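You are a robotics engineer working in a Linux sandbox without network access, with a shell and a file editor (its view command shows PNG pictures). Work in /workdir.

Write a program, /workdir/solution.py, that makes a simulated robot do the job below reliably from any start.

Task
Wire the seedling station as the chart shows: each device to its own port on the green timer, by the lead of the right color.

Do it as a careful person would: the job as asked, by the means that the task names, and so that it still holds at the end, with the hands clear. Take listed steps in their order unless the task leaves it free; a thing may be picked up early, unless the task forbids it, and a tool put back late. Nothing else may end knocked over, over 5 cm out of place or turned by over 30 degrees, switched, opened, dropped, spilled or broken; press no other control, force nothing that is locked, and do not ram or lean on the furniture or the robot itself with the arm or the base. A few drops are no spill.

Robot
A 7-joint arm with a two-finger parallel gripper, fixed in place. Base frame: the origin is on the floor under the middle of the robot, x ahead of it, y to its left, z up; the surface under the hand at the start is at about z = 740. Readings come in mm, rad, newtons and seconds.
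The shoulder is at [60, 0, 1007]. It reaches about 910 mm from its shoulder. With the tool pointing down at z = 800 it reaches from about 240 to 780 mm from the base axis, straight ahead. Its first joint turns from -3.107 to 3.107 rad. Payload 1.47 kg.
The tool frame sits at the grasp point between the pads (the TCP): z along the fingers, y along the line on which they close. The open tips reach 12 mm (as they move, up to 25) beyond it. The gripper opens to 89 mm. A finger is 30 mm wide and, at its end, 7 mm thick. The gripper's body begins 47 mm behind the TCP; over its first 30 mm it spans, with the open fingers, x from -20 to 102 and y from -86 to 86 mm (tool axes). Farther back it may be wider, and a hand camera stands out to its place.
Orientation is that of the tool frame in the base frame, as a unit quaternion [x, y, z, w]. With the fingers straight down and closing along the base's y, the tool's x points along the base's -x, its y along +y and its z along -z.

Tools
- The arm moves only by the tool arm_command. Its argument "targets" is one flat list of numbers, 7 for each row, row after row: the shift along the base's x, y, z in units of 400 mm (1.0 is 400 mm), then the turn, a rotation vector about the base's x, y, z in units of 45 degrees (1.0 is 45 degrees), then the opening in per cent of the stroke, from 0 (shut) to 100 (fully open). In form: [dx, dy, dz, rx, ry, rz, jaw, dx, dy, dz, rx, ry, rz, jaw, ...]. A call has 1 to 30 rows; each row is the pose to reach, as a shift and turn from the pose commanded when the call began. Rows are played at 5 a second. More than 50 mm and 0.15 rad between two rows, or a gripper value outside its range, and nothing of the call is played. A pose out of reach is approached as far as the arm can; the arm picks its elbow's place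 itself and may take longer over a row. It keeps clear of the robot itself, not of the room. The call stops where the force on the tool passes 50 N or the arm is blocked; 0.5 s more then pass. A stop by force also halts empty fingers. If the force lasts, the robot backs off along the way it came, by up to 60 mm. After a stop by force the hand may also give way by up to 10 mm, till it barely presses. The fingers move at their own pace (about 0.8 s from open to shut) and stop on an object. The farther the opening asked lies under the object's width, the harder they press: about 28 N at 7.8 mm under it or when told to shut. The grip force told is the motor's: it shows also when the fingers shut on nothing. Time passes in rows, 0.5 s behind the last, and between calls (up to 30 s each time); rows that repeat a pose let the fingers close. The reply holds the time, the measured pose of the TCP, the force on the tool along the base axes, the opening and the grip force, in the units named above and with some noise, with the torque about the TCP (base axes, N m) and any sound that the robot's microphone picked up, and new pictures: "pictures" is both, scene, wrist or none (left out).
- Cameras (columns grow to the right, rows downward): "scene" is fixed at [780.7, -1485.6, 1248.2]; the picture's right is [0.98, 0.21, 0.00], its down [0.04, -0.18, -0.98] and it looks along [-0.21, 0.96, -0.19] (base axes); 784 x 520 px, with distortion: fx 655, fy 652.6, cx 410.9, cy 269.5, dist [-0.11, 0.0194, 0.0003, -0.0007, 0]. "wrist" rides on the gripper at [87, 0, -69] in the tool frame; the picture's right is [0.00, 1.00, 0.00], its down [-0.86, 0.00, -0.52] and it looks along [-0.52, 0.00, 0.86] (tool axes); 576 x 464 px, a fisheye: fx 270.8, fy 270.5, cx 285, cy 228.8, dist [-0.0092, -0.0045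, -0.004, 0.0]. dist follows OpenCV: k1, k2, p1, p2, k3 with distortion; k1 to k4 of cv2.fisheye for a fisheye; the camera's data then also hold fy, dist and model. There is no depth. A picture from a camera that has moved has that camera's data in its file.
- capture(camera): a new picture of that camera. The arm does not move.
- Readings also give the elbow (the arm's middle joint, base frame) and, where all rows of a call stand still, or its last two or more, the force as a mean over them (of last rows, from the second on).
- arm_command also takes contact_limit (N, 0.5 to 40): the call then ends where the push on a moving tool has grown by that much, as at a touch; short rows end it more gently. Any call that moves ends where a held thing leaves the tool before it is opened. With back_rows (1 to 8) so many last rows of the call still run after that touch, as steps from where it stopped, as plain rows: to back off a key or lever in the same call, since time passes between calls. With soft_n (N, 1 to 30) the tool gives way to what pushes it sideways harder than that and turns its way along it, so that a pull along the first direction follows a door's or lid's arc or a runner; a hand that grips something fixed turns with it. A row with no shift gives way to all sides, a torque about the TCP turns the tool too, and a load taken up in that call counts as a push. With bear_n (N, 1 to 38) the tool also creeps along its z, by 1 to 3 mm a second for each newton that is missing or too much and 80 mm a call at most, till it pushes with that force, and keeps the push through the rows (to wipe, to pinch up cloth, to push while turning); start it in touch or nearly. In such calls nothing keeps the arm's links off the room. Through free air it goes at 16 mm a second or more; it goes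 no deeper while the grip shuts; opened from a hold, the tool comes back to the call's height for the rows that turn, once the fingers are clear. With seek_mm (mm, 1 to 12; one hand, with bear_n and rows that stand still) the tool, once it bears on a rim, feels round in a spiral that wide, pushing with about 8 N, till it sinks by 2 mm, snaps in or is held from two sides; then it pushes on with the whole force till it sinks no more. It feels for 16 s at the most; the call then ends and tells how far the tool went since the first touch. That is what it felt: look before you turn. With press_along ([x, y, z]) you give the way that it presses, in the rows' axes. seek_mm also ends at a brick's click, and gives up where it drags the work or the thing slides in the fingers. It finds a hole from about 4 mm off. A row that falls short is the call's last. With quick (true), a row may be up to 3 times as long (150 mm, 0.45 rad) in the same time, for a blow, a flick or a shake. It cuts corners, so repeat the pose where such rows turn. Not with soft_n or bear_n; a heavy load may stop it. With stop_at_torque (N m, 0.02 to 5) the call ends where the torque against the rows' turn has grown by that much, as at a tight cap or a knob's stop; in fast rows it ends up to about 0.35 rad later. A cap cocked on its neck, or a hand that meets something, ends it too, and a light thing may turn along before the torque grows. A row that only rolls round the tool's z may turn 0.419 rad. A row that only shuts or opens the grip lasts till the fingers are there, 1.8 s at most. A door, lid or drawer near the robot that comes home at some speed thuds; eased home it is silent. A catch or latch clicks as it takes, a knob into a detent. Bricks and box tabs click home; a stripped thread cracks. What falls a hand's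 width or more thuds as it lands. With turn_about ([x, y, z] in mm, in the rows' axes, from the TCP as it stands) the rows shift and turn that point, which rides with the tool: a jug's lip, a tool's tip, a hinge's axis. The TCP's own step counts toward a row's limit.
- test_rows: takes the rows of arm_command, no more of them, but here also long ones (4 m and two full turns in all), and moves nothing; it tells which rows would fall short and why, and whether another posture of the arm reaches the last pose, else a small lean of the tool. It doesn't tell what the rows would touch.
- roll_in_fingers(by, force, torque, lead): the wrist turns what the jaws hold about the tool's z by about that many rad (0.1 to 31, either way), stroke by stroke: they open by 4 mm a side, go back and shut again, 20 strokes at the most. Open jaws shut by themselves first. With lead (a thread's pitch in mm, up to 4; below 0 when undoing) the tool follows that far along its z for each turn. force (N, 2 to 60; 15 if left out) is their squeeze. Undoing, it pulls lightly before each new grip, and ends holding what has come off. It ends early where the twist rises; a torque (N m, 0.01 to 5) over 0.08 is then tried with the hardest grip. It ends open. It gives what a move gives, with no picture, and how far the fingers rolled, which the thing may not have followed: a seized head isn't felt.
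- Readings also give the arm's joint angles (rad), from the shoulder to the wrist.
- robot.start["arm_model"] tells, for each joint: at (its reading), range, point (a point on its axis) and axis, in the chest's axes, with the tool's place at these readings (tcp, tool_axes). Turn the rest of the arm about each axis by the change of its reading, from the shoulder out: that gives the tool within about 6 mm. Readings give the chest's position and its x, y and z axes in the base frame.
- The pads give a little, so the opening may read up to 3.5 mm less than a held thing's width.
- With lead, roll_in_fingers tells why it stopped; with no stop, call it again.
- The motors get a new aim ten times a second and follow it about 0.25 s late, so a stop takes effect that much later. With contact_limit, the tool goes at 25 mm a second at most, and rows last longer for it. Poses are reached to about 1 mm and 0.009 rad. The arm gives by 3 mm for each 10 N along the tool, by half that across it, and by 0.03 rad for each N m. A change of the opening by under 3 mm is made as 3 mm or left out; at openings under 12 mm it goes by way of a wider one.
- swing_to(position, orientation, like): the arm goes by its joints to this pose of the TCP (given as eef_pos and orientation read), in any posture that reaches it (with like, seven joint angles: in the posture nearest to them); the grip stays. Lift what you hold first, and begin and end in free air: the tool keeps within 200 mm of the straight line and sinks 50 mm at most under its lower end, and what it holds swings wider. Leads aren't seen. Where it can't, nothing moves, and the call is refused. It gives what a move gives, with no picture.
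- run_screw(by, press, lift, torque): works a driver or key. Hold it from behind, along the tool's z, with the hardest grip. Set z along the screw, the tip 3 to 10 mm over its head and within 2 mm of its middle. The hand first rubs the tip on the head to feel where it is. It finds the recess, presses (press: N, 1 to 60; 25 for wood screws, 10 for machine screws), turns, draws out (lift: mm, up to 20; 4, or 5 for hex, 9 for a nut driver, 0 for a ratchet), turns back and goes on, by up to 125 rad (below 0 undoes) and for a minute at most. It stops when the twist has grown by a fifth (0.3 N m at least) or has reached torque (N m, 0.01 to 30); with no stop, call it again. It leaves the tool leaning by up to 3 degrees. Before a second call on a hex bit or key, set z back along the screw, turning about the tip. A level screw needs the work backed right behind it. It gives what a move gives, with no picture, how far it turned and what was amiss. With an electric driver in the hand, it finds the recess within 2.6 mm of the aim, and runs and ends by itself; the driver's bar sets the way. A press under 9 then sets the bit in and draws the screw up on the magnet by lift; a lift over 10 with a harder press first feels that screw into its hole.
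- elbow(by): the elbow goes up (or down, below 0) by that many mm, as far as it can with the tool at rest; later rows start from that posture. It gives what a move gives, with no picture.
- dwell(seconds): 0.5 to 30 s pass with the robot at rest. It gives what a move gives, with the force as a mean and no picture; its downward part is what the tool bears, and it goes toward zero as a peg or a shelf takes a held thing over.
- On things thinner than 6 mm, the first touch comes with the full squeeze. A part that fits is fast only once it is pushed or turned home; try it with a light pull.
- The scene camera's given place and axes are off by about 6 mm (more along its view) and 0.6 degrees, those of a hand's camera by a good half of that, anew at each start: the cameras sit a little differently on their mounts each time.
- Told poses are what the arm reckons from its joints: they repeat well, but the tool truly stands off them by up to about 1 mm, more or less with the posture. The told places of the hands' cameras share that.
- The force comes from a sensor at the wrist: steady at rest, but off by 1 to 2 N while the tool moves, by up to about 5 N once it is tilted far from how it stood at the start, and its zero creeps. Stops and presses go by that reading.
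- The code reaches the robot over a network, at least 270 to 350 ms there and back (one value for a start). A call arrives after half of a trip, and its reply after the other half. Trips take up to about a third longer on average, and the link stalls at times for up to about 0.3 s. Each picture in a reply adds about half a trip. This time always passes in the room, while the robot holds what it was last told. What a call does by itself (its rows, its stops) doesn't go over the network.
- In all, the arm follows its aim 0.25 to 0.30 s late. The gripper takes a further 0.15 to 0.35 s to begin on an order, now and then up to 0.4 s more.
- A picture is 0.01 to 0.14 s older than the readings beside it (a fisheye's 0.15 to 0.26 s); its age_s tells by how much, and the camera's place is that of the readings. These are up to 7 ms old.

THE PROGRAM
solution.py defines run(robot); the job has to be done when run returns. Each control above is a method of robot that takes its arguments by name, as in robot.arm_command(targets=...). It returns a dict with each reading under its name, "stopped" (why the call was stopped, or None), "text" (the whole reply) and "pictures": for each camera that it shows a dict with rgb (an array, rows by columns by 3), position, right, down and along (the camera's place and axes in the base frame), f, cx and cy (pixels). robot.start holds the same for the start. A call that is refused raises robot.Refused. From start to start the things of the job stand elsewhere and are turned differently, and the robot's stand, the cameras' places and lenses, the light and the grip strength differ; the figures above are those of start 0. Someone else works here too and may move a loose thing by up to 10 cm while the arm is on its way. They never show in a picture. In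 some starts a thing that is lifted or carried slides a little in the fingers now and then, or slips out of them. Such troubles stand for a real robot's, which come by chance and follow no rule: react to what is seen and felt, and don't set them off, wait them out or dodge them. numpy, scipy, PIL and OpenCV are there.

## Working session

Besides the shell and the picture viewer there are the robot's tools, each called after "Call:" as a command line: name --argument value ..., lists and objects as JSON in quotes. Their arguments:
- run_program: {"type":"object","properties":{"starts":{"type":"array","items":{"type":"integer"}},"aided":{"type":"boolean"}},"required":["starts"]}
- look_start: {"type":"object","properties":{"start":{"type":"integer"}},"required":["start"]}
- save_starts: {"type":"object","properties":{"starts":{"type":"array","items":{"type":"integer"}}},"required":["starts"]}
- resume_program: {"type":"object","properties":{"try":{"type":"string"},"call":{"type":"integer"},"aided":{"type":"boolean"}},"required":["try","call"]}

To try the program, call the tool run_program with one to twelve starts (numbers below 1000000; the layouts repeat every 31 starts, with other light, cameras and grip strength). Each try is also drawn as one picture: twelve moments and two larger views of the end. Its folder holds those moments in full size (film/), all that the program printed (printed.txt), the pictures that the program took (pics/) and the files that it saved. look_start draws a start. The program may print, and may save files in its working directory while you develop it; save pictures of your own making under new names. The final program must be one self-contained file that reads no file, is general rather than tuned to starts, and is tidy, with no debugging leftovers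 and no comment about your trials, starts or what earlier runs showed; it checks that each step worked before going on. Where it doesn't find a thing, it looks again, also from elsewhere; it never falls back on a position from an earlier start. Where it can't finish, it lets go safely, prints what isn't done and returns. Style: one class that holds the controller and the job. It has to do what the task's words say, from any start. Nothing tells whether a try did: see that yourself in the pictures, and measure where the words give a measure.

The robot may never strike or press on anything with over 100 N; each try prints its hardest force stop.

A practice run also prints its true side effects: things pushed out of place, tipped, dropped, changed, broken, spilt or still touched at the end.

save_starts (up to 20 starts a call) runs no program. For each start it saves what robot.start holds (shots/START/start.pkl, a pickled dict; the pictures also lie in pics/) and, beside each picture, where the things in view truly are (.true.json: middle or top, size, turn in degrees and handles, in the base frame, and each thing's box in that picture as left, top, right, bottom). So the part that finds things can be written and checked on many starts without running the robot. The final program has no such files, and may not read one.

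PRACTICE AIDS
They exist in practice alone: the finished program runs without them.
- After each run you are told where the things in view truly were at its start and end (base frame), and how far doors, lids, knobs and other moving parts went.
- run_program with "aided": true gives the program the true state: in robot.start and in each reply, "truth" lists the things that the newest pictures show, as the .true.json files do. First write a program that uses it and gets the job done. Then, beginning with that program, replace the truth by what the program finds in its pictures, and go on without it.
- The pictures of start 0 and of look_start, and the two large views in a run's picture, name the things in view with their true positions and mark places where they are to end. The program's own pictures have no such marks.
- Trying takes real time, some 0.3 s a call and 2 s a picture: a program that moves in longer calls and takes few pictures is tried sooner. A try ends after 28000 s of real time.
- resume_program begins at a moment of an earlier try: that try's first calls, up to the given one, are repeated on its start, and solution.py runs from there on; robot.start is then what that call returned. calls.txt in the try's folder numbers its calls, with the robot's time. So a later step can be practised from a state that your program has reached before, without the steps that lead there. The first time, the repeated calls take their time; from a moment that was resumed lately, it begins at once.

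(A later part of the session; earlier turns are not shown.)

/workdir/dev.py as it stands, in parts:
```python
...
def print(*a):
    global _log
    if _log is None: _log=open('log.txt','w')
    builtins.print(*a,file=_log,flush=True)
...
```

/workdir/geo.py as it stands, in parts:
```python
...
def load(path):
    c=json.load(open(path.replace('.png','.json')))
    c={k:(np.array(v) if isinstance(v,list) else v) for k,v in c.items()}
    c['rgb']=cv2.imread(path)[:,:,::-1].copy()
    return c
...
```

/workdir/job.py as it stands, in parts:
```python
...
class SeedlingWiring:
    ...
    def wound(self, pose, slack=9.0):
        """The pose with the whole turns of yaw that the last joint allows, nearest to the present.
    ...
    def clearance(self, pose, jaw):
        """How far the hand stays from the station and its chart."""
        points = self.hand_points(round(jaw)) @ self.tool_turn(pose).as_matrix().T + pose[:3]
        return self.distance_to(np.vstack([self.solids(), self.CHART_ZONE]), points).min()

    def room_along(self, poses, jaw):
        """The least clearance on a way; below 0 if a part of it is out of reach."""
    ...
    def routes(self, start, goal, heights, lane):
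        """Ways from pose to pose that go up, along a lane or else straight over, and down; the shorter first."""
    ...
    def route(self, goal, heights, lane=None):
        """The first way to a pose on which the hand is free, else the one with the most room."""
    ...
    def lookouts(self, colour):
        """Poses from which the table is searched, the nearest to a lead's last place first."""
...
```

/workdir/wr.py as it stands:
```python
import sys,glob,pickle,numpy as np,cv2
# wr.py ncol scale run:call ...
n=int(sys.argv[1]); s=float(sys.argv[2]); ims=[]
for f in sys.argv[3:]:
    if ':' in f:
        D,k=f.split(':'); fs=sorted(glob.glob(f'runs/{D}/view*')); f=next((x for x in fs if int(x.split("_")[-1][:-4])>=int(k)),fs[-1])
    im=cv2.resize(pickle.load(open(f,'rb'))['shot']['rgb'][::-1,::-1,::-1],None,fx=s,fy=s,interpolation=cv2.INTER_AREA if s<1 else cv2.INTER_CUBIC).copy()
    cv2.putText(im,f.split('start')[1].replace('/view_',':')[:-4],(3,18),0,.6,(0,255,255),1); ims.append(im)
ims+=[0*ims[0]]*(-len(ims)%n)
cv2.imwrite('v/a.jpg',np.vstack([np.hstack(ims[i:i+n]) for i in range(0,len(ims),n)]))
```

```bash
cd /workdir && sed -n 860,1317p job.py
```

```text
                    grip.way = [goal]
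                    yield grip
                    break

    def choose_grip(self, table, colour, thorough):
        """The best grip on a lead, with the way to move it unless it serves to plug it in; or None."""
        plugs = list(self.plugs)
        guess = len(plugs) < self.loose_ends(colour) and self.hidden_plug(colour)
        if guess and (thorough or (guess.place[0] > 30 and abs(guess.place[1]) < 325)):
            plugs.append(guess)
        grips = [grip for plug in plugs for grip in self.direct_grips(table, plug)]
        stuck = [plug for plug in plugs if not any(grip.plug is plug and grip.cost < 6 for grip in grips)]
        helps = [grip for plug in stuck for grip in self.plug_grips(table, plug, thorough)]
        # A plug that only its cord can draw out of a corner comes first, while that cord lies in the open.
        cornered = [plug for plug in stuck if not self.direct_pose(plug.place)
                    and not any(grip.plug is plug for grip in helps)]
        for grip in grips:
            grip.cost += 2.5 * any(abs(plug.place[1]) < abs(grip.plug.place[1]) for plug in plugs)
            grip.cost += max(0, 16 - 4 * self.drags) * any(plug is not grip.plug for plug in cornered)
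        if stuck and min([grip.cost for grip in grips], default=np.inf) > 8.5:
            helps += self.cord_grips(table, plugs, thorough)
            for plug, kind in product(stuck, ("plug", "cord")):
                alike = [grip for grip in helps if grip.plug is plug and grip.kind == kind]
                if alike:
                    grip = min(alike, key=lambda grip: grip.cost)
                    cost, grip.way = self.plan_drag(grip, [other for other in plugs if other is not plug])
                    grip.cost += cost
                    grips += [grip] if grip.way else []
            for plug in stuck:
                grips += self.rakes(plug, [other for other in plugs if other is not plug])
        return min(grips, key=lambda grip: grip.cost, default=None)

    def trail(self, start, goals, place, leash):
        """Where a plug (u, v, yaw) ends that trails behind the hand, and how much it rubs along the station."""
        places, rubs = np.tile(place[:2], (len(goals), 1)), np.zeros(len(goals))
        for share in np.linspace(0, 1, 21)[1:]:
            cord = places - (start[:2] + share * (goals - start[:2])) + 1e-6
            places = places - cord * np.maximum(0, 1 - leash / np.linalg.norm(cord, axis=1))[:, None]
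            rubs += np.maximum(0, 20 - self.distance_to(self.SOLIDS, np.c_[places, np.full(len(places), 5)]))
        if leash:
            return np.c_[places, self.direction(places - goals)], rubs
        yaw = place[2] + self.wrap(2 * (start[3] - place[2])) / 2
        return np.c_[places, np.full(len(places), yaw)], rubs

    def plan_drag(self, grip, others):
        """How to move a grip so that its plug, and the lead's other one, lie in the open: (cost, way)."""
        start, place, colour = self.wound(grip.pose), grip.plug.place, grip.plug.colour
        goals = self.grid(np.arange(-200, 130, 25), np.arange(-550, 551, 25), [0]).reshape(-1, 3)[:, :2]
        lengths = np.linalg.norm(goals - start[:2], axis=1)
        keep = (lengths > 30) & (lengths < 300)
        for tail in self.tails(colour):
            slack = max(np.hypot(*(start[:2] - tail)) + 20, self.lead_length(colour) - grip.leash - 130)
            keep &= np.linalg.norm(goals - tail, axis=1) < slack
        goals, lengths = goals[keep], lengths[keep]

        span = place[:2] - start[:2]
        ends, rubs = self.trail(start, goals, place, min(grip.leash, 1.1 * np.hypot(*span)))
        turns = self.wrap(ends[:, 2] - self.direction(span)) * (grip.leash > 0)
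        cords = np.vstack([(1e4, 0), *(self.cords[other] for other in self.CHART if other != colour)])
        own = np.vstack([(1e4, 0), self.cords[colour]])
        costs = (lengths / 200 + rubs / 60 + abs(turns) / 90
                 + np.maximum(0, 30 - cdist(ends[:, :2], cords).min(1)) / 12
                 + np.maximum(0, 25 - cdist(ends[:, :2], own).min(1)) / 12 * (grip.leash == 0)
                 + np.maximum(0, 25 - cdist((goals + start[:2]) / 2, cords).min(1)) / 30
                 + np.maximum(0, 45 - np.linalg.norm(ends[:, :2] - place[:2], axis=1)) / 10
                 + np.maximum(0, self.BENCH[0] + 75 - ends[:, 0]) / 8
                 + np.maximum(0, abs(ends[:, 1]) - 520) / 8)
        outcomes = [ends]
        for other in others:
            # A lead is stiff: held near its bend, it moves as a whole, and its plugs close up.
            whole = grip.leash > 0.2 * self.lead_length(colour)
            reach = 1.05 * np.hypot(*(other.place[:2] - start[:2]))
            outcomes.append(self.trail(start, goals, other.place, reach)[0] if whole
                            else np.tile(other.place, (len(goals), 1)))
            gaps = np.linalg.norm((outcomes[-1] - ends)[:, :2], axis=1)
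            across = self.heading((self.direction(span) if grip.leash else place[2]) + 90)
            toward = (goals - start[:2]) @ across * np.sign((other.place - place)[:2] @ across)
            costs += np.maximum(0, (30 if whole else 55) - gaps) / 6 + np.maximum(0, toward) / 50

        @lru_cache(maxsize=None)
        def is_cornered(*cell):
            return not self.direct_pose(np.multiply(cell, (8, 8, 12)))

        best = (np.inf, None)
        lifted = self.backed(start, max(0.0, self.DRAG_HEIGHT - start[2]))
        errors = np.array([(0, 0, 0), (20, 0, 15), (20, 0, -15), (0, 20, 0), (0, -20, 0)])
        for i in np.argsort(costs):
            if costs[i] >= best[0]:
                break
            goal = self.within_stops(np.r_[goals[i], lifted[2], start[3] + turns[i], start[4], 0], 0)
            cost = costs[i] + sum(weight * is_cornered(*np.round(end / (8, 8, 12)))
                                  for weight, outcome in zip((1.2, 0.6), outcomes) for end in outcome[i] + errors)
            halfway = np.r_[(lifted[:4] + goal[:4]) / 2, lifted[4:]]
            way = [lifted, halfway, goal, self.shifted(goal, dh=8 - goal[2])]
            if cost < best[0] and self.room_along(way, 32.0) > min(6, self.clearance(lifted, 32.0) - 1):
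                best = (cost, way[:3])
        return best

    # ------------------------------------------------------------------ handling

    def holds(self, kind):
        """Whether the opening fits a kind of grip. A direct grip may be on a plug's sides or on its edges."""
        widths = {"direct": [(14.0, 17.5), (21.3, 23.3)], "plug": [(6.0, 30.0)], "cord": [(0.6, 10.0)]}[kind]
        return any(low < self.reply["opening"] < high for low, high in widths)

    def lookouts(self, colour):
        """Poses from which the table is searched, the nearest to a lead's last place first."""
        hint = self.last_seen.get(colour, [0, 400 * np.sign(self.SOCKETS[self.CHART[colour][0]])])
        spots = [(0, 420, 190), (0, -420, 190), (-60, 180, 170), (-60, -180, 170), (110, 450, 210), (110, -450, 210)]
        spots.sort(key=lambda spot: np.hypot(*np.subtract(spot[:2], hint)) + 3 * max(spot[0], 0))
        for u, v, h in spots:
            bearing, now = self.bearing((u, v)), self.aim()
            side = 1 if now[3] - self.bearing(now) < 180 else -1
            yield self.pulled_in([u, v, h, bearing + side * (20 if side * v < 0 or abs(v) < 300 else 8), 0, 0])

    def find_grip(self, colour):
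        """Looks for a lead, then again from just above the best grip on it; None if there is none."""
        self.plugs, self.cords[colour] = [], np.zeros((0, 2))
        for thorough in (False, True):
            for lookout in self.lookouts(colour):
                self.straighten_arm()
                grip = self.choose_grip(self.survey(lookout, colour, self.STROKE), colour, thorough)
                for _ in range(5):
                    if not grip:
                        break
                    table = self.survey(self.backed(grip.pose, self.HOVER), colour, grip.jaw)
                    earlier, grip = grip, self.choose_grip(table, colour, thorough)
                    if grip and self.is_ready(grip):
                        return grip
                    self.failures.append((earlier, 1.5))
        return None

    def is_ready(self, grip):
        """Whether the hand stands right above a grip that it has just seen well."""
        change = self.backed(self.wound(grip.pose, slack=14), self.HOVER) - self.aim()
        seen = grip.kind == "cord" or (grip.plug.fresh and (grip.plug.sure > 0.08 or grip.kind != "direct"))
        return seen and np.hypot(*change[:2]) < 25 and abs(change[3:]).sum() < 30

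    def lower(self, pose):
        """Eases the fingers down to a pose, or to just over what they touch; tells how far above it they are."""
        if not self.move(pose, step=4, contact_limit=3.5):
            self.move(self.shifted(self.aim(), dh=0.8))
        return self.measured()[2] - pose[2]

    def take(self, grip):
        """Lowers the fingers round a plug or a cord and shuts them; tells whether they hold it."""
        pose = self.wound(grip.pose, slack=14)
        self.raise_elbow()
        if not self.move(self.backed(pose, self.HOVER - 10), self.backed(pose, 26), jaw=grip.jaw, rest=1):
            return False
        if grip.kind == "cord":
            landed = self.lower(self.shifted(pose, dh=-3)) < 6.5
        else:
            landed = self.lower(pose) + pose[2] < self.tip_height(pose, grip.jaw) + 8
        if landed:
            self.move(jaw=0, rest=3)
        return landed and self.holds(grip.kind)

    def rake(self, grip):
        """Sets the shut fingers on a plug and slides it along; tells whether they went all the way."""
        pose = self.wound(grip.pose, slack=14)
        self.raise_elbow()
        landed = (self.move(self.backed(pose, self.HOVER - 10), self.shifted(pose, dh=14), jaw=0, rest=1)
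                  and self.lower(self.shifted(pose, dh=-2)) < 12)
        sunk = self.shifted(self.aim(), dh=-1.5)
        return landed and self.move(sunk, sunk + grip.way[0] - grip.pose, step=8, contact_limit=15)

    def let_go(self, jaw=30.0):
        """Opens the fingers and draws them up, high enough for any loop of cord to slip off them."""
        if self.jaw < jaw:
            self.move(jaw=jaw, rest=2)
        low = self.aim()
        clear = self.pulled_in(self.backed(low, self.HOVER))
        tops = [self.within_stops(self.pulled_in(np.r_[self.backed(low, height - low[2])[:4], 0, 0]), 15)
                for height in (240, 160) if height > clear[2]]
        way = [clear, *[top for top in tops if self.room_along([clear, top], jaw) > 5][:1]]
        for opening in (self.jaw, 10.0, 45.0):
            self.move(*way, jaw=opening, step=15, contact_limit=4)
            if "force" not in (self.reply["stopped"] or ""):
                break
            self.move(clear, self.backed(low, 30), step=15, contact_limit=10)

    def haul(self, way, limit):
        """Takes what is held along a way; tells whether it got there. If the cord catches, it gives it slack."""
        passed = [self.aim()]
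        for pose in way:
            self.raise_elbow()
            arrived = self.move(pose, step=25, contact_limit=limit)
            if not arrived and "left the tool" in self.reply["text"] and self.holds("direct"):
                arrived = self.move(pose, step=25, contact_limit=limit)
            if not arrived:
                back = next((p for p in passed[::-1] if np.linalg.norm((p - self.aim())[:3]) > 40), passed[0])
                share = min(1.0, 50 / (np.linalg.norm((back - self.aim())[:3]) + 1e-6))
                self.move(self.aim() + share * (back - self.aim()), step=15)
                return False
            passed.append(pose)
        return True

    def hoist(self, colour):
        """Lifts a whole lead by the held plug, so that it comes free of all else, and lets it down in the open."""
        start, top = self.backed(self.aim(), 100), self.lead_length(colour) + 20
        v, yaw = 440 * np.sign(start[1]), 360.0 * round(start[3] / 360)
        stops = [start, (*start[:2], top, yaw, 45, 0), (30, v, top, yaw, 45, 0), (30, v, top - 80, yaw, 45, 0),
                 (self.LANE, 0.9 * v, 100, yaw, start[4], 0)]
        way = np.vstack([start, *(np.linspace(a, b, 4)[1:] for a, b in zip(stops, stops[1:]))])
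        self.haul([self.within_stops(self.pulled_in(pose), 10) for pose in way], 8)
        self.last_seen[colour] = np.array([30.0, v])

    def set_down(self):
        """Lowers what the fingers hold onto the table, right below."""
        pose = self.aim()
        pose[2] = self.tip_height(pose, 30.0) + 1.5
        if self.reply["opening"] > 0.6 and self.room_along([self.aim(), pose], 30.0) > 2:
            self.move(pose, step=8, contact_limit=3.5)

    def lay_aside(self, colour, tilt):
        """Lays the held plug, which is level at that tilt, on a bare spot of the table, and keeps hold of it."""
        self.move(self.within_stops(np.r_[self.aim()[:4], tilt, 0], 0), contact_limit=6)
        self.survey(None, colour, 0)
        plug = SimpleNamespace(place=self.aim()[[0, 1, 3]], colour=colour)
        way = self.plan_drag(SimpleNamespace(pose=self.aim(), plug=plug, leash=0.0), [])[1]
        arrived = bool(way) and self.haul(way, 6)
        self.set_down()
        return arrived

    def grip_anew(self):
        """Lets the plug in the fingers settle flat on the table, and grips it again."""
        pose, jaw = self.aim(), self.reply["opening"] + 5
        pose[2] = self.tip_height(pose, jaw) + 1.2
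        self.move(jaw=jaw, rest=2)
        landed = self.lower(pose) < 6
        self.move(jaw=0, rest=3)
        return landed and self.holds("direct")

    def push_home(self, home, limit):
        """Pushes the held plug straight in, the harder the more way it makes, till it clicks.

        Tells whether it clicked, whether it did so without jumping home, where the hand got,
        how much way it made, and how far above the socket's middle the push acted.
        """
        zero = self.wrench()
        self.move(self.shifted(home, du=-14), self.shifted(home, du=-3), step=3, contact_limit=3.5)
        clicked = "snap" in self.reply["text"]
        self.move(rest=2)
        depths, pushes, moments = [self.measured()[0]], 1e-6, 0.0
        for _ in range(16):
            (force, torque), now = self.wrench() - zero, self.measured()
            arm = self.backed(now, self.GRIP_DEPTH)[:3] - [0, now[1], self.SOCKET_HEIGHT]
            pushes, moments = pushes + force[0] ** 2, moments + force[0] * (torque + np.cross(arm, force))[1]
            depths.append(now[0])
            if clicked or -force[0] > min(limit, 14 + 7 * (now[0] - depths[0])) or now[0] > home[0] + 5:
                break
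            step = np.r_[2.5, 0.35 * force[1], 0.6 + 0.35 * force[2], 0.8 * (home - now)[3:]]
            arrived = self.move(self.aim() + step, rest=2, pressing=True)
            clicked = "snap" in self.reply["text"]
            if not (arrived or clicked):
                break
        self.move(np.r_[self.measured()[:3], home[3:]], step=8, rest=2)
        return SimpleNamespace(clicked=clicked, pinched=-force[0] > 20 and now[0] - depths[-2] < 1.2, place=now,
                               way=now[0] - depths[0], height=np.clip(moments / pushes, -12, 12))

    def home_pose(self, name, tilt, drop=0.0):
        """The hand's pose with a plug home in a socket, whose axis lies that far under the grip point.

        The hand rolls about the plug where the last joint would else go the long way round and wind the cord up.
        """
        yaw = 360.0 * round(self.aim()[3] / 360)
        for roll in np.arange(0.0, 31.0, 2) * (-1 if yaw else 1):
            cos, sin = drop * self.heading(roll)
            pose = np.array([-15 - self.SETBACK, self.SOCKETS[name] - sin, self.SOCKET_HEIGHT + cos, yaw, tilt, roll])
            if self.within_stops(pose, 5)[3] == yaw:
                break
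        return pose

    def carry(self, front, colour):
        """Carries the held plug to a pose before a socket, higher each time that its lead catches."""
        lane = self.INNER_LANE if self.tails(colour) else self.LANE
        for heights in ((70, 110, 170), (170,), (250,)):
            if self.haul(self.route(front, heights, lane), 7) or not self.holds("direct"):
                return self.holds("direct")
        return False

    def insert(self, name, colour, tilt, drop):
        """Plugs in the plug that is held before a socket, and lets it go; tells whether it went home.

        A plug that has slid in the fingers stalls. If its pin is on the rim, the hand shifts it and tilts it
        a little; if the pin jams in the hole, the hand tilts it about the pin's tip.
        """
        rim = np.inf
        for limit in (32, 32, 32, 36, 40, 40):
            home = self.home_pose(name, tilt, drop)
            self.move(self.shifted(home, du=-20), step=8, rest=3, picture=True)
            self.view()
            if not self.holds("direct"):
                break
            push = self.push_home(home, limit)
            print("PUSH", push.clicked, push.pinched, np.round([push.place[0], push.way, push.height], 1))
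            if push.clicked:
                self.seated[name], self.pinched[name] = colour, push.pinched
                self.let_go(self.reply["opening"] + 11)
                return True
            self.move(self.shifted(self.aim(), du=-16), step=5, contact_limit=30)
            rim, drop = min(rim, push.place[0]), drop + push.place[2] - home[2]
            if push.way < 0.6 and push.place[0] < rim + 1.5:
                turn, drop = -push.height, drop - push.height
            else:
                turn = 8 * np.sign(push.height - 0.5)
            for share in (1.0, 0.7, 0.4, 0.0):
                turned = tilt + share * turn, drop - share * self.PIN_REACH * np.radians(turn)
                if self.clearance(self.shifted(self.home_pose(name, *turned), du=-2), self.PLUG_WIDTH) > 1:
                    break
            tilt, drop = turned
        self.move(self.shifted(self.aim(), du=-20), step=8, contact_limit=10)
        return False

    def plug_in(self, colour, tilt, drop):
        """Takes the held plug to the nearer of its free sockets and plugs it in, or else lays it down.

        The plug is level at that tilt, and its axis lies that far under the grip point.
        """
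        free = [name for name in self.CHART[colour] if name not in self.seated]
        name = min(free, key=lambda name: abs(self.SOCKETS[name] - self.aim()[1]))
        for last_try in (False, True):
            arrived = self.carry(self.shifted(self.home_pose(name, tilt, drop), du=-26), colour)
            if arrived and self.insert(name, colour, tilt, drop):
                return True
            self.last_seen[colour] = self.aim()[:2]
            if not (self.holds("plug") and self.lay_aside(colour, tilt) and arrived and not last_try
                    and self.grip_anew()):
                break
            tilt, drop = self.seat_in_hand()
        self.let_go()
        return False

    def seat_in_hand(self):
        """The tilt and drop of a plug that has just been gripped on the table."""
        held = self.measured()
        return held[4], held[2] - max(self.PLUG_WIDTH, self.reply["opening"]) / 2

    def unplug(self, name, gap):
        """Draws a plug that stands out by that gap from its socket; tells whether the hand has it."""
        self.straighten_arm()
        self.travel(self.pulled_in([self.INNER_LANE, self.SOCKETS[name], 150, 0, self.TILT, 0]), jaw=30.0)
        pose = self.shifted(self.home_pose(name, self.TILT), du=-gap)
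        self.move(self.within_stops(self.backed(pose, self.HOVER), 5), self.backed(pose, 30))
        self.lower(pose)
        if np.linalg.norm((self.measured() - pose)[:3]) < 3:
            self.move(jaw=0, rest=3)
        if self.jaw == 0 and self.holds("direct"):
            self.move(self.shifted(self.aim(), du=-24), step=2, contact_limit=40)
            if self.holds("direct") and self.measured()[0] < pose[0] - 20:
                del self.seated[name]
                return True
        self.let_go()
        return False

    def reseat(self, name, colour, gap):
        """Draws out a plug that isn't home, and plugs it in anew."""
        if self.unplug(name, gap) and not self.insert(name, colour, self.TILT, 0.0):
            self.lay_aside(colour, self.TILT)
            self.let_go()

    def free_loose_end(self, colour):
        """Where a lead's loose end is cornered, caught or over the table's edge, hoists it by the other end."""
        if self.unplug(next(name for name in self.seated if self.seated[name] == colour), 0.0):
            self.hoist(colour)
            self.plug_in(colour, self.TILT, 0.0)

    # ------------------------------------------------------------------ the job

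    def plug_ends(self, colour):
        """Gets the loose ends of a lead into the open and plugs them in, till that has failed too often."""
        self.failures, self.drags, misses = [], 0, 0
        for _ in range(10):
            grip = misses < 2 and self.loose_ends(colour) and self.find_grip(colour)
            if not grip:
                break
            if grip.kind == "rake":
                self.failures.append((grip, 2.0 if self.rake(grip) else 4.0))
                self.let_go(0.0)
            elif not self.take(grip):
                self.failures.append((grip, 4.0))
                self.let_go(grip.jaw)
            elif grip.kind == "direct":
                tilt, drop = self.seat_in_hand()
                if self.crossers(colour):
                    self.hoist(colour)
                misses = 0 if self.plug_in(colour, tilt, drop) else misses + 1
            else:
                self.drags += 1
                self.failures.append((grip, 1.5 if self.haul(grip.way, 6) else 4.0))
                self.set_down()
                self.let_go()

    def wire(self, colour):
        """Plugs in a lead. A shorter one that lies across it comes first, as it would else be towed along."""
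        if self.loose_ends(colour) == 2:
            self.plugs = []
            self.straighten_arm()
            self.survey(next(self.lookouts(colour)), colour, self.STROKE)
            for other in self.crossers(colour):
                if self.lead_length(other) < self.lead_length(colour) - 50:
                    self.wire(other)
        for last_try in (False, False, True):
            self.plug_ends(colour)
            if self.loose_ends(colour) != 1 or last_try:
                break
            self.free_loose_end(colour)

    def inspect(self):
        """Looks down on each plug that was put in. Forgets those that are gone, and reseats those not home."""
        gaps = dict.fromkeys(self.seated, np.inf)
        self.straighten_arm()
        for v in (130, -130, *(self.SOCKETS[name] + 30 for name in self.seated)):
            names = [name for name in gaps if gaps[name] > 2.5 and abs(self.SOCKETS[name] - v) < 110]
            if names:
                view = self.look(self.pulled_in([-118, v, 110, 180, 0, 0]), jaw=30.0)
                for name in names:
                    gaps[name] = min(gaps[name], self.plug_gap(view, name, self.seated[name]))
        faults = {name: self.seated[name] for name in gaps if gaps[name] > 2.5 or self.pinched[name]}
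        for name, colour in faults.items():
            self.last_seen[colour] = np.array([self.LANE, self.SOCKETS[name]])
            if gaps[name] < np.inf:
                self.reseat(name, colour, max(gaps[name], 2.0))
            else:
                del self.seated[name]
        print(np.round([*gaps.values()], 1))
        return not faults

    def wire_all(self):
        """Goes over the leads till each plug is seen to be in, three times at the most, and takes the hand away."""
        for _ in range(3):
            for colour in self.CHART:
                self.wire(colour)
            if self.inspect() and len(self.seated) == len(self.SOCKETS):
                break
        self.travel(self.pulled_in(np.r_[self.LANE, self.aim()[1], 260, self.aim()[3], 0, 0]))

    def work(self):
        try:
            if self.find_station():
                self.wire_all()
            else:
                print("The station was not found.")
        except self.robot.Refused as refusal:
            print(f"The robot refused a call: {refusal}")
            with suppress(self.robot.Refused):
                if self.jaw == 0:
                    self.set_down()
                self.let_go()
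        for colour, ends in self.CHART.items():
            for name in ends:
                if name not in self.seated:
                    print(f"Not done: the {colour} lead is not plugged into the {name} socket.")


def run(robot):
    SeedlingWiring(robot).work()
```

```bash
cd /workdir && cat devsol.py; cat an.sh p.sh; grep -n -i "force" runs/025_start109/log.txt | head -10 | cut -c1-300
```

```text
import sys; sys.path.insert(0,'/workdir')
import job, dev
def run(robot):
    dev.instrument(job.SeedlingWiring)(robot).work()
# anomalies only
for d in "$@"; do python br.py $d | grep -v -E "^#[0-9]+ x[1-4] \([a-z]+,direct,[^ ]* s[0-9.]+\)  plug_in=True$|^$|^#[0-9]+ x[1-4] \([a-z,]+\[[^ ]* s[^ ]*\) $" | cut -c1-${W:-260} | sed 's/runs\///' | awk '/^==/{printf "\n%s ",$2; next} /^\[.*inspect=True/{sub(/^\[[^]]*\]/,""); printf "%s",$0; next} {printf "\n  %s",$0}'; echo -n " moves=$(python br.py $d | grep -c ',to,')"; done; echo
# p.sh run a b [width]
awk -v a=$2 -v b=$3 '/^  #/{n=substr($1,2)+0} n>=a&&n<=b' runs/$1/log.txt | sed -E 's/ t=[0-9.]+//; s/, /,/g; s/; the commanded.*//; s/the force on the tool changed by as much as was asked/touch/; s/ q137=[^ ]*//; s/stops so far: [0-9]+(,the hardest at [0-9]+ N)?//; s/ arm_//; s/^ +//' | cut -c1-${4:-150}
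39:  #30 arm_ t=88.0 at=[-31.6, 157.2, 40.7, -0.1, 14.9, -0.1] F=[-0.3, 0.6, 0.0] w=15.9 q137=1.0,0.2,-2.4  stopped in row 6: the force on the tool changed by as much as was asked; the commanded pose now lies on the row's line, as far along as the tool got
106:  #80 arm_ t=219.8 at=[-32.5, 25.6, 41.5, 0.1, 15.1, 6.1] F=[0.2, 0.6, 0.3] w=15.9 q137=1.5,-0.6,2.7  stopped in row 6: the force on the tool changed by as much as was asked; the commanded pose now lies on the row's line, as far along as the tool got
135:  #102 arm_ t=278.8 at=[133.3, -302.9, 20.8, 132.7, -0.2, -44.9] F=[0.3, 0.6, 0.0] w=0.0 q137=-0.1,0.4,-0.3  stopped in row 5: the force on the tool changed by as much as was asked; the commanded pose now lies on the row's line, as far along as the tool got
148:  #111 arm_ t=314.8 at=[87.1, -353.4, 22.1, 130.9, -0.0, -45.2] F=[0.6, 0.3, 1.1] w=0.0 q137=-0.2,0.3,-0.4  stopped in row 5: the force on the tool changed by as much as was asked; the commanded pose now lies on the row's line, as far along as the tool got
162:  #121 arm_ t=353.4 at=[66.8, -371.5, 21.1, 116.7, -0.2, -44.9] F=[0.6, 0.5, 0.3] w=0.0 q137=-0.2,0.3,-0.4  stopped in row 4: the force on the tool changed by as much as was asked; the commanded pose now lies on the row's line, as far along as the tool got
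174:  #129 arm_ t=385.8 at=[56.7, -362.5, 20.1, -47.6, 0.4, 44.9] F=[0.5, 0.5, 0.2] w=0.0 q137=0.1,-0.1,2.5  stopped in row 5: the force on the tool changed by as much as was asked; the commanded pose now lies on the row's line, as far along as the tool got
188:  #139 arm_ t=419.2 at=[2.8, -414.8, 16.9, 78.7, 0.1, -30.0] F=[0.5, 0.2, 0.2] w=0.0 q137=-0.3,0.4,0.6  stopped in row 5: the force on the tool changed by as much as was asked; the commanded pose now lies on the row's line, as far along as the tool got
227:  #170 arm_ t=503.9 at=[-30.2, -77.8, 40.8, 0.0, 14.8, -6.1] F=[0.7, -1.0, 0.3] w=15.9 q137=0.2,0.4,-2.8  stopped in row 7: the force on the tool changed by as much as was asked; the commanded pose now lies on the row's line, as far along as the tool got
273:  #200 arm_ t=597.2 at=[87.7, -137.1, 127.4, 21.2, 4.1, 6.7] F=[0.8, -2.5, -1.3] w=57.4 q137=0.7,-0.2,2.4  stops so far: 1, the hardest at 83 N | stopped in row 7: the force on the tool passed its limit at 83 N (the readings are from after the stop); the commanded pose is now the measured one
293:  #214 arm_ t=655.4 at=[-71.0, -78.1, 522.1, 0.3, 39.7, -0.1] F=[0.4, 0.1, -0.3] w=16.3 q137=0.6,-0.0,2.9  stops so far: 1, the hardest at 83 N | stopped in row 4: the force on the tool changed by as much as was asked; the commanded pose now lies on the row's line, as far along as the tool got
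```

```bash
cd /workdir && sed -n 240,300p runs/025_start109/log.txt | cut -c1-220; cat dev.py
```

```text
<< insert True
<< plug_in True
  #181 arm_ t=529.4 at=[-1.0, -419.3, 188.8, -47.1, -0.3, 0.2] F=[0.2, -0.2, 0.0] w=26.6 q137=0.2,-0.2,-3.1  
  #182 arm_ t=531.7 at=[-0.6, -419.4, 189.8, -47.1, -0.1, 0.2] F=[0.4, -0.0, 0.1] w=88.8 q137=0.2,-0.2,-3.1 PIC TRUE r[139,-274,11]/-35/90 r[-16,-78,41]/-1/87 b[175,-421,8]/-1/90 b[172,-460,8]/-4/90 w[150,462,8]/-12/90 w
GRIP red -> None cpu 0.2 [[139.0, -273.0, 328.0, 0.84]]
  #183 arm_ t=535.0 at=[-60.2, -180.3, 169.4, -39.8, 0.1, 0.1] F=[0.2, 0.3, 0.1] w=88.8 q137=0.5,-0.0,-2.8 PIC TRUE r[139,-274,11]/-35/90 r[-16,-78,41]/-1/87 y[-15,156,40]/1/90 y[-15,26,40]/-0/90 b[175,-421,8]/-1/90 b[17
GRIP red -> None cpu 0.2 [[139.0, -273.0, 328.0, 0.84]]
  #184 arm_ t=540.0 at=[40.7, -401.2, 210.0, -43.2, -0.3, -0.1] F=[0.6, 0.0, 0.7] w=88.8 q137=0.3,-0.1,-3.0 PIC TRUE r[139,-274,11]/-35/90 r[-16,-78,41]/-1/87 b[175,-421,8]/-1/90 b[172,-460,8]/-4/90 w[150,462,8]/-12/90 w
GRIP red -> None cpu 0.2 [[139.0, -273.0, 328.0, 0.84]]
  #185 arm_ t=545.2 at=[-60.2, 180.3, 170.2, 4.8, 0.2, 0.2] F=[0.2, 0.4, -0.0] w=88.8 q137=0.8,0.4,-2.8 PIC TRUE r[139,-274,11]/-35/90 r[-16,-78,41]/-1/87 y[-15,156,40]/1/90 y[-15,26,40]/-0/90 b[175,-421,8]/-1/90 b[172,-
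GRIP red -> None cpu 0.2 [[139.0, -273.0, 328.0, 0.84]]
  #186 elbo t=547.0 at=[-60.0, 180.0, 170.3, 4.8, 0.2, 0.2] F=[0.2, -0.1, 0.1] w=88.8 q137=0.8,0.4,-2.8  out of reach, approached as far as the arm can: row 1
  #187 arm_ t=549.7 at=[-0.0, 420.2, 190.1, 21.7, 0.0, 0.0] F=[0.6, 0.2, 0.4] w=88.8 q137=1.3,0.4,-2.7 PIC TRUE r[139,-274,11]/-35/90 r[-16,-78,41]/-1/87 y[-15,156,40]/1/90 y[-15,26,40]/-0/90 b[175,-421,8]/-1/90 b[172,-4
GRIP red -> None cpu 0.2 [[139.0, -273.0, 328.0, 0.84]]
  #188 elbo t=551.6 at=[-0.2, 420.4, 190.3, 21.7, 0.0, 0.0] F=[0.4, -0.0, 0.1] w=88.8 q137=1.3,0.4,-2.7  out of reach, approached as far as the arm can: row 1
  #189 arm_ t=553.3 at=[22.9, 382.5, 210.1, 18.0, 0.0, 0.0] F=[0.4, -0.3, 0.2] w=88.8 q137=1.2,0.4,-2.7 PIC TRUE r[139,-274,11]/-35/90 r[-16,-78,41]/-1/87 y[-15,156,40]/1/90 y[-15,26,40]/-0/90 b[175,-421,8]/-1/90 b[172,-
GRIP red -> None cpu 0.2 [[139.0, -273.0, 328.0, 0.84]]
  #190 elbo t=555.2 at=[23.0, 382.5, 210.0, 18.0, 0.0, -0.2] F=[0.4, -0.1, 0.3] w=88.8 q137=1.2,0.4,-2.7  out of reach, approached as far as the arm can: row 1
  #191 arm_ t=560.3 at=[0.4, -420.6, 190.2, -46.6, -0.2, -0.0] F=[0.4, -0.5, 0.3] w=88.8 q137=0.2,-0.1,-3.0 PIC TRUE r[139,-274,11]/-35/90 r[-16,-78,41]/-1/87 b[175,-421,8]/-1/90 b[172,-460,8]/-4/90 w[150,462,8]/-12/90 w
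GRIP red -> ('red', 'plug', [139.4, -272.8, 13.5, 375.3, 6.0, 12.0], 51.0, 'cost 13.8', 'plug', [139.4, -272.8, 325.3], 'm0.81 s0.31', 0, 'to', [125.0, -350.0, 15.0]) cpu 0.4 [[139.0, -273.0, 325.0, 0.81]]
  #192 arm_ t=568.2 at=[-120.2, -333.5, 230.0, 104.4, 4.2, -0.3] F=[0.6, -0.2, 0.0] w=50.7 q137=0.4,-0.3,0.6  
  #193 arm_ t=573.7 at=[137.4, -285.9, 72.0, 15.5, 6.1, 12.0] F=[0.8, -0.1, -0.4] w=50.7 q137=0.4,-0.3,2.3 PIC TRUE r[139,-274,11]/-35/90 r[-16,-78,41]/-1/87 b[175,-421,8]/-1/90 b[172,-460,8]/-4/90 w[150,462,8]/-12/90 w[
GRIP red -> None cpu 0.2 [[141.0, -272.0, 327.0, 0.8]]
  #194 arm_ t=577.5 at=[-60.7, -180.2, 169.8, 0.1, -0.0, 0.3] F=[0.4, -0.1, -0.1] w=50.7 q137=0.8,-0.3,2.8  
  #195 arm_ t=579.4 at=[-60.7, -179.9, 169.5, 0.1, -0.0, 0.3] F=[0.4, -0.1, 0.0] w=88.8 q137=0.8,-0.3,2.8 PIC TRUE r[139,-274,11]/-35/90 r[-16,-78,41]/-1/87 y[-15,156,40]/1/90 y[-15,26,40]/-0/90 b[175,-421,8]/-1/90 b[172
GRIP red -> None cpu 0.2 [[141.0, -272.0, 327.0, 0.8]]
  #196 elbo t=581.5 at=[-60.7, -179.8, 169.5, 0.1, -0.0, 0.3] F=[0.4, -0.3, 0.0] w=88.8 q137=0.8,-0.3,2.8  out of reach, approached as far as the arm can: row 1
  #197 arm_ t=584.6 at=[-59.6, 180.4, 170.6, 44.6, 0.1, -0.1] F=[0.5, 0.3, 0.0] w=88.8 q137=1.1,0.1,2.8 PIC TRUE r[139,-274,11]/-35/90 r[-16,-78,41]/-1/87 y[-15,156,40]/1/90 y[-15,26,40]/-0/90 b[175,-421,8]/-1/90 b[172,-
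GRIP red -> None cpu 0.2 [[141.0, -272.0, 327.0, 0.8]]
  #198 arm_ t=589.4 at=[39.8, -401.7, 209.5, -14.8, 0.0, 0.1] F=[0.7, -0.5, 0.1] w=88.8 q137=0.4,-0.4,2.7 PIC TRUE r[139,-274,11]/-35/90 r[-16,-78,41]/-1/87 y[-15,26,40]/-0/90 b[175,-421,8]/-1/90 b[172,-460,8]/-4/90 w[15
GRIP red -> ('red', 'plug', [139.0, -272.8, 13.5, 376.0, 6.0, 12.0], 51.0, 'cost 14.7', 'plug', [139.0, -272.8, 326.0], 'm0.79 s0.33', 0, 'to', [125.0, -350.0, 16.0]) cpu 0.4 [[139.0, -273.0, 326.0, 0.79]]
  #199 arm_ t=594.2 at=[137.3, -286.9, 71.9, 15.9, 5.8, 11.9] F=[0.6, -0.2, -0.5] w=50.7 q137=0.4,-0.2,2.3 PIC TRUE r[139,-274,11]/-35/90 r[-16,-78,41]/-1/87 b[175,-421,8]/-1/90 b[172,-460,8]/-4/90 w[150,462,8]/-12/90 w[
GRIP red -> None cpu 0.2 [[142.0, -272.0, 327.0, 0.8]]
  #200 arm_ t=597.2 at=[87.7, -137.1, 127.4, 21.2, 4.1, 6.7] F=[0.8, -2.5, -1.3] w=57.4 q137=0.7,-0.2,2.4  stops so far: 1, the hardest at 83 N | stopped in row 7: the force on the tool passed its limit at 83 N (the read
  #201 arm_ t=599.1 at=[89.3, -139.3, 128.8, 21.2, 4.1, 6.3] F=[1.5, -3.5, -1.0] w=52.2 q137=0.7,-0.2,2.4 PIC stops so far: 1, the hardest at 83 N | TRUE r[139,-274,11]/-35/90 r[-16,-78,41]/-1/87 y[-15,156,40]/1/90 y[-15
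GRIP red -> None cpu 0.2 [[142.0, -272.0, 327.0, 0.8]]
  #202 arm_ t=606.2 at=[21.6, 385.2, 210.6, 46.1, 0.0, 0.3] F=[0.3, -0.3, 0.0] w=51.1 q137=1.3,0.2,3.1  stops so far: 1, the hardest at 83 N
  #203 arm_ t=608.9 at=[21.5, 386.4, 209.1, 46.1, 0.0, 0.3] F=[0.2, -0.2, 0.0] w=88.8 q137=1.3,0.2,3.1 PIC stops so far: 1, the hardest at 83 N | TRUE r[139,-274,11]/-35/90 r[-16,-78,41]/-1/87 y[-15,156,40]/1/90 b[175,-4
GRIP red -> None cpu 0.2 [[142.0, -272.0, 327.0, 0.8]]
>> free_loose_end
>> unplug
  #204 arm_ t=615.4 at=[-69.1, -77.0, 150.1, 0.0, 15.0, -0.0] F=[0.4, -0.1, 0.2] w=29.6 q137=2.7,-2.0,2.5  stops so far: 1, the hardest at 83 N
  #205 arm_ t=617.6 at=[-29.2, -79.1, 68.9, 0.0, 14.9, -0.1] F=[0.4, -0.0, 0.5] w=29.6 q137=1.9,-1.2,2.5  stops so far: 1, the hardest at 83 N
  #206 arm_ t=620.1 at=[-21.4, -77.9, 40.4, 0.0, 14.9, -0.1] F=[0.2, -0.2, 0.3] w=30.0 q137=1.7,-1.0,2.3  stops so far: 1, the hardest at 83 N
  #207 arm_ t=626.4 at=[-22.1, -78.6, 40.6, -0.2, 14.9, -0.0] F=[-1.1, -1.8, 0.6] w=16.6 q137=1.7,-1.0,2.3  stops so far: 1, the hardest at 83 N
  #208 arm_ t=629.7 at=[-45.1, -78.0, 40.0, 0.0, 15.0, -0.0] F=[0.3, -0.1, 0.1] w=15.9 q137=1.8,-1.0,2.4  heard: pop | stops so far: 1, the hardest at 83 N
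<< unplug True
>> hoist
  #209 elbo t=631.0 at=[-45.2, -77.9, 39.8, 0.0, 14.9, 0.0] F=[0.3, -0.0, 0.1] w=15.9 q137=1.7,-0.9,2.4  out of reach, approached as far as the arm can: row 1 | stops so far: 1, the hardest at 83 N
  #210 arm_ t=635.8 at=[-71.3, -78.7, 137.0, 0.0, 14.9, 0.0] F=[0.2, -0.1, -0.3] w=15.9 q137=1.0,-0.4,3.1  stops so far: 1, the hardest at 83 N
  #211 elbo t=637.0 at=[-71.3, -78.6, 136.7, 0.0, 14.9, 0.0] F=[0.3, -0.0, -0.1] w=15.9 q137=1.0,-0.4,3.1  out of reach, approached as far as the arm can: row 1 | stops so far: 1, the hardest at 83 N
  #212 arm_ t=644.1 at=[-71.4, -76.9, 292.7, -0.1, 24.9, -0.2] F=[0.6, -0.1, -0.2] w=15.9 q137=0.8,-0.1,3.0  stops so far: 1, the hardest at 83 N
  #213 arm_ t=651.2 at=[-70.7, -78.3, 448.4, -0.1, 35.3, 0.1] F=[0.6, -0.0, -0.4] w=15.9 q137=0.6,-0.0,2.9  stops so far: 1, the hardest at 83 N
  #214 arm_ t=655.4 at=[-71.0, -78.1, 522.1, 0.3, 39.7, -0.1] F=[0.4, 0.1, -0.3] w=16.3 q137=0.6,-0.0,2.9  stops so far: 1, the hardest at 83 N | stopped in row 4: the force on the tool changed by as much as was asked; t
  #215 arm_ t=657.1 at=[-71.0, -78.3, 472.1, 0.1, 36.9, -0.0] F=[0.6, -0.1, -0.1] w=16.3 q137=0.6,0.0,2.9  stops so far: 1, the hardest at 83 N
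<< hoist 
>> plug_in
  #216 arm_ t=658.2 at=[-70.9, -78.3, 471.8, 0.2, 36.6, 0.0] F=[0.4, -0.1, -0.2] w=16.3 q137=0.6,0.0,2.9  stops so far: 1, the hardest at 83 N
  #217 arm_ t=659.4 at=[-70.7, -78.3, 472.9, 0.2, 36.7, -0.0] F=[0.3, -0.3, -0.2] w=16.3 q137=0.6,0.0,2.9  stops so far: 1, the hardest at 83 N
  #218 arm_ t=676.5 at=[-115.0, -79.1, 69.7, -0.5, 36.8, -0.1] F=[0.1, 0.1, 0.1] w=15.9 q137=1.7,-1.2,2.8  stops so far: 1, the hardest at 83 N
  #219 elbo t=677.7 at=[-115.0, -79.0, 69.8, -0.5, 36.8, -0.1] F=[0.5, -0.1, 0.2] w=15.9 q137=1.7,-1.2,2.8  out of reach, approached as far as the arm can: row 1 | stops so far: 1, the hardest at 83 N
import pickle, time, builtins, numpy as np
_log=None
def print(*a):
    global _log
    if _log is None: _log=open('log.txt','w')
    builtins.print(*a,file=_log,flush=True)
class Spy:
    """Logs each call of the robot."""
    def __init__(s,robot):
        s._r=robot; s.start=robot.start; s.Refused=robot.Refused; s.n=0; s.log=[]
    def __getattr__(s,name):
        f=getattr(s._r,name)
        def g(**k):
            o=f(**k); s.n+=1
            extra=[l for l in o['text'].split('\n') if not l.startswith(('chest','elbow','joints allow','t:','eef_pos','orientation','force','mean force','torque','opening','finger_force','joint angles'))]
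            job=getattr(s,'job',None)
            if 'eef_pos' in o and job is not None:
                from scipy.spatial.transform import Rotation
                m=job.to_pose(np.array(o['eef_pos']),Rotation.from_quat(o['orientation'])); m[3]=job.wrap(m[3])
                F=job.station_frame()[1].inv().apply(o.get('mean force',o['force']))
                if o.get('pictures') and o.get('truth'):
                    org,fr=job.station_frame()
                    extra.append('TRUE '+' '.join(f"{t['name'][0]}{np.round(fr.inv().apply(np.array(t['centre'])-org)).astype(int).tolist()}/{job.wrap(t['yaw']+90-job.station[2]):.0f}/{t.get('tilt')}".replace(' ','') for t in o['truth'] if t['name'].endswith('plug')))
                print(f"  #{s.n} {name[:4]} t={o['t']} at={m.round(1).tolist()} F={F.round(1).tolist()} w={o['opening']} q137={o['joint angles'][0]:.1f},{o['joint angles'][2]:.1f},{o['joint angles'][6]:.1f}",'PIC' if o.get('pictures') else '',' | '.join(x[:250] for x in extra))
            else: print(f'  #{s.n} {name}',o['text'][:300])
            return o
        return g
def instrument(cls):
    import sys; sys.modules[cls.__module__].print=print
    class Dev(cls):
        def __init__(s,robot):
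            spy=Spy(robot); super().__init__(spy); spy.job=s; s._seen=set(); s._keep=[]
        def view(s,shot=None,station=None,mount=None):
            v=super().view(shot,station,mount)
            if station is None and id(v.shot) not in s._seen:
                s._seen.add(id(v.shot)); s._keep.append(v.shot)
                d=dict(shot=v.shot,station=s.station.copy(),mount=s.mount.copy(),jaw=s.jaw,truth=s.reply.get('truth'),seated=dict(s.seated),pose=s.measured(),reply={k:x for k,x in s.reply.items() if k!='pictures'})
                pickle.dump(d,open(f'view_{s.robot.n:04d}.pkl','wb'))
            return v
        def choose_grip(s,table,colour,*a,**k):
            t=time.process_time(); g=super().choose_grip(table,colour,*a,**k)
            print('GRIP',colour,'->',g and (colour,g.kind,g.pose.round(1).tolist(),g.jaw,'cost %.1f'%g.cost,'plug',g.plug.place.round(1).tolist(),'m%.2f s%.2f'%(g.plug.match,getattr(g.plug,'sure',0)))+((round(g.leash),'to',g.way[-1][[0,1,3]].round().tolist()) if g.way else ()),'cpu %.1f'%(time.process_time()-t),[p.place.round().tolist()+[round(float(p.match),2)] for p in s.plugs]); return g
    def wrap(name):
        f=getattr(cls,name)
        def g(s,*a,**k):
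            print('>>',name); r=f(s,*a,**k); print('<<',name,r.clicked if name=='push_home' else r if isinstance(r,(bool,np.bool_,str,list,dict)) else ''); return r
        setattr(Dev,name,g)
    for n in ('find_station','take','rake','plug_in','push_home','lay_aside','grip_anew','set_down','inspect','reseat','insert','hoist','unplug','free_loose_end'):
        if hasattr(cls,n): wrap(n)
    return Dev
```

```bash
cd /workdir && cat > t15.py <<'E'
import pickle, numpy as np, job
from types import SimpleNamespace
d=pickle.load(open('runs/025_start109/view_0199.pkl','rb'))
r=SimpleNamespace(start=d['reply'])
j=job.SeedlingWiring(r); j.station=d['station']; j.mount=d['mount']; j.seated=d['seated']; j.jaw=d['jaw']; j.last_seen['red']=np.array([142,-272.])
start=j.aim(); print(start.round(1), j.clearance(start,51))
for lo in j.lookouts('red'):
    goal=j.wound(lo); print('goal',goal.round(0), j.clearance(goal,51).round(1))
    print([round(float(j.room_along([start,*w],51)),1) for w in j.routes(start,goal,(110,170,230),None)])
    w=j.route(goal,(110,170,230)); print(np.round(w))
E
python t15.py; python wr.py 2 1 025_start109:199 025_start109:201
```

```text
[ 137.3 -286.9   71.9   15.9    5.8   11.9] 9.090368781191854
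goal [   0. -420.  190.  -19.    0.    0.] 98.4
[0.0, 0.0, 0.0, 0.0, 0.0, 0.0, 0.0, 0.0, 0.0, 0.0, 0.0, 0.0]
[[ 117. -288.  109.   16.    6.   12.]
 [   0. -420.  190.  -19.    0.    0.]
 [   0. -420.  190.  -19.    0.    0.]]
goal [ -60. -180.  170.    0.    0.    0.] 76.9
[0.0, 0.0, 0.0, 0.0, 0.0, 0.0, 0.0, 0.0, 0.0, 0.0, 0.0, 0.0]
[[ 117. -288.  109.   16.    6.   12.]
 [ -60. -180.  170.    0.    0.    0.]
 [ -60. -180.  170.    0.    0.    0.]]
goal [-60. 180. 170.  45.   0.   0.] 62.4
[0.0, 0.0, 0.0, 0.0, 0.0, 0.0, 0.0, 0.0, 0.0, 0.0, 0.0, 0.0]
[[ 117. -288.  109.   16.    6.   12.]
 [ -60.  180.  170.   45.    0.    0.]
 [ -60.  180.  170.   45.    0.    0.]]
goal [  41. -401.  210.  -15.    0.    0.] 87.6
[1.3, 0.0, 0.0, 0.0, 0.0, 0.0, 0.0, 0.0, 0.0, 0.0, 0.0, 0.0]
[[ 117. -288.  109.   16.    6.   12.]
 [  41. -401.  210.  -15.    0.    0.]
 [  41. -401.  210.  -15.    0.    0.]]
goal [  0. 420. 190.  50.   0.   0.] 162.6
[0.0, 0.0, 0.0, 0.0, 0.0, 0.0, 0.0, 0.0, 0.0, 0.0, 0.0, 0.0]
[[ 117. -288.  109.   16.    6.   12.]
 [   0.  420.  190.   50.    0.    0.]
 [   0.  420.  190.   50.    0.    0.]]
goal [ 23. 382. 210.  46.   0.   0.] 154.1
[0.0, 0.0, 0.0, 0.0, 0.0, 0.0, 0.0, 0.0, 0.0, 0.0, 0.0, 0.0]
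[[ 117. -288.  109.   16.    6.   12.]
 [  23.  382.  210.   46.    0.    0.]
 [  23.  382.  210.   46.    0.    0.]]
```

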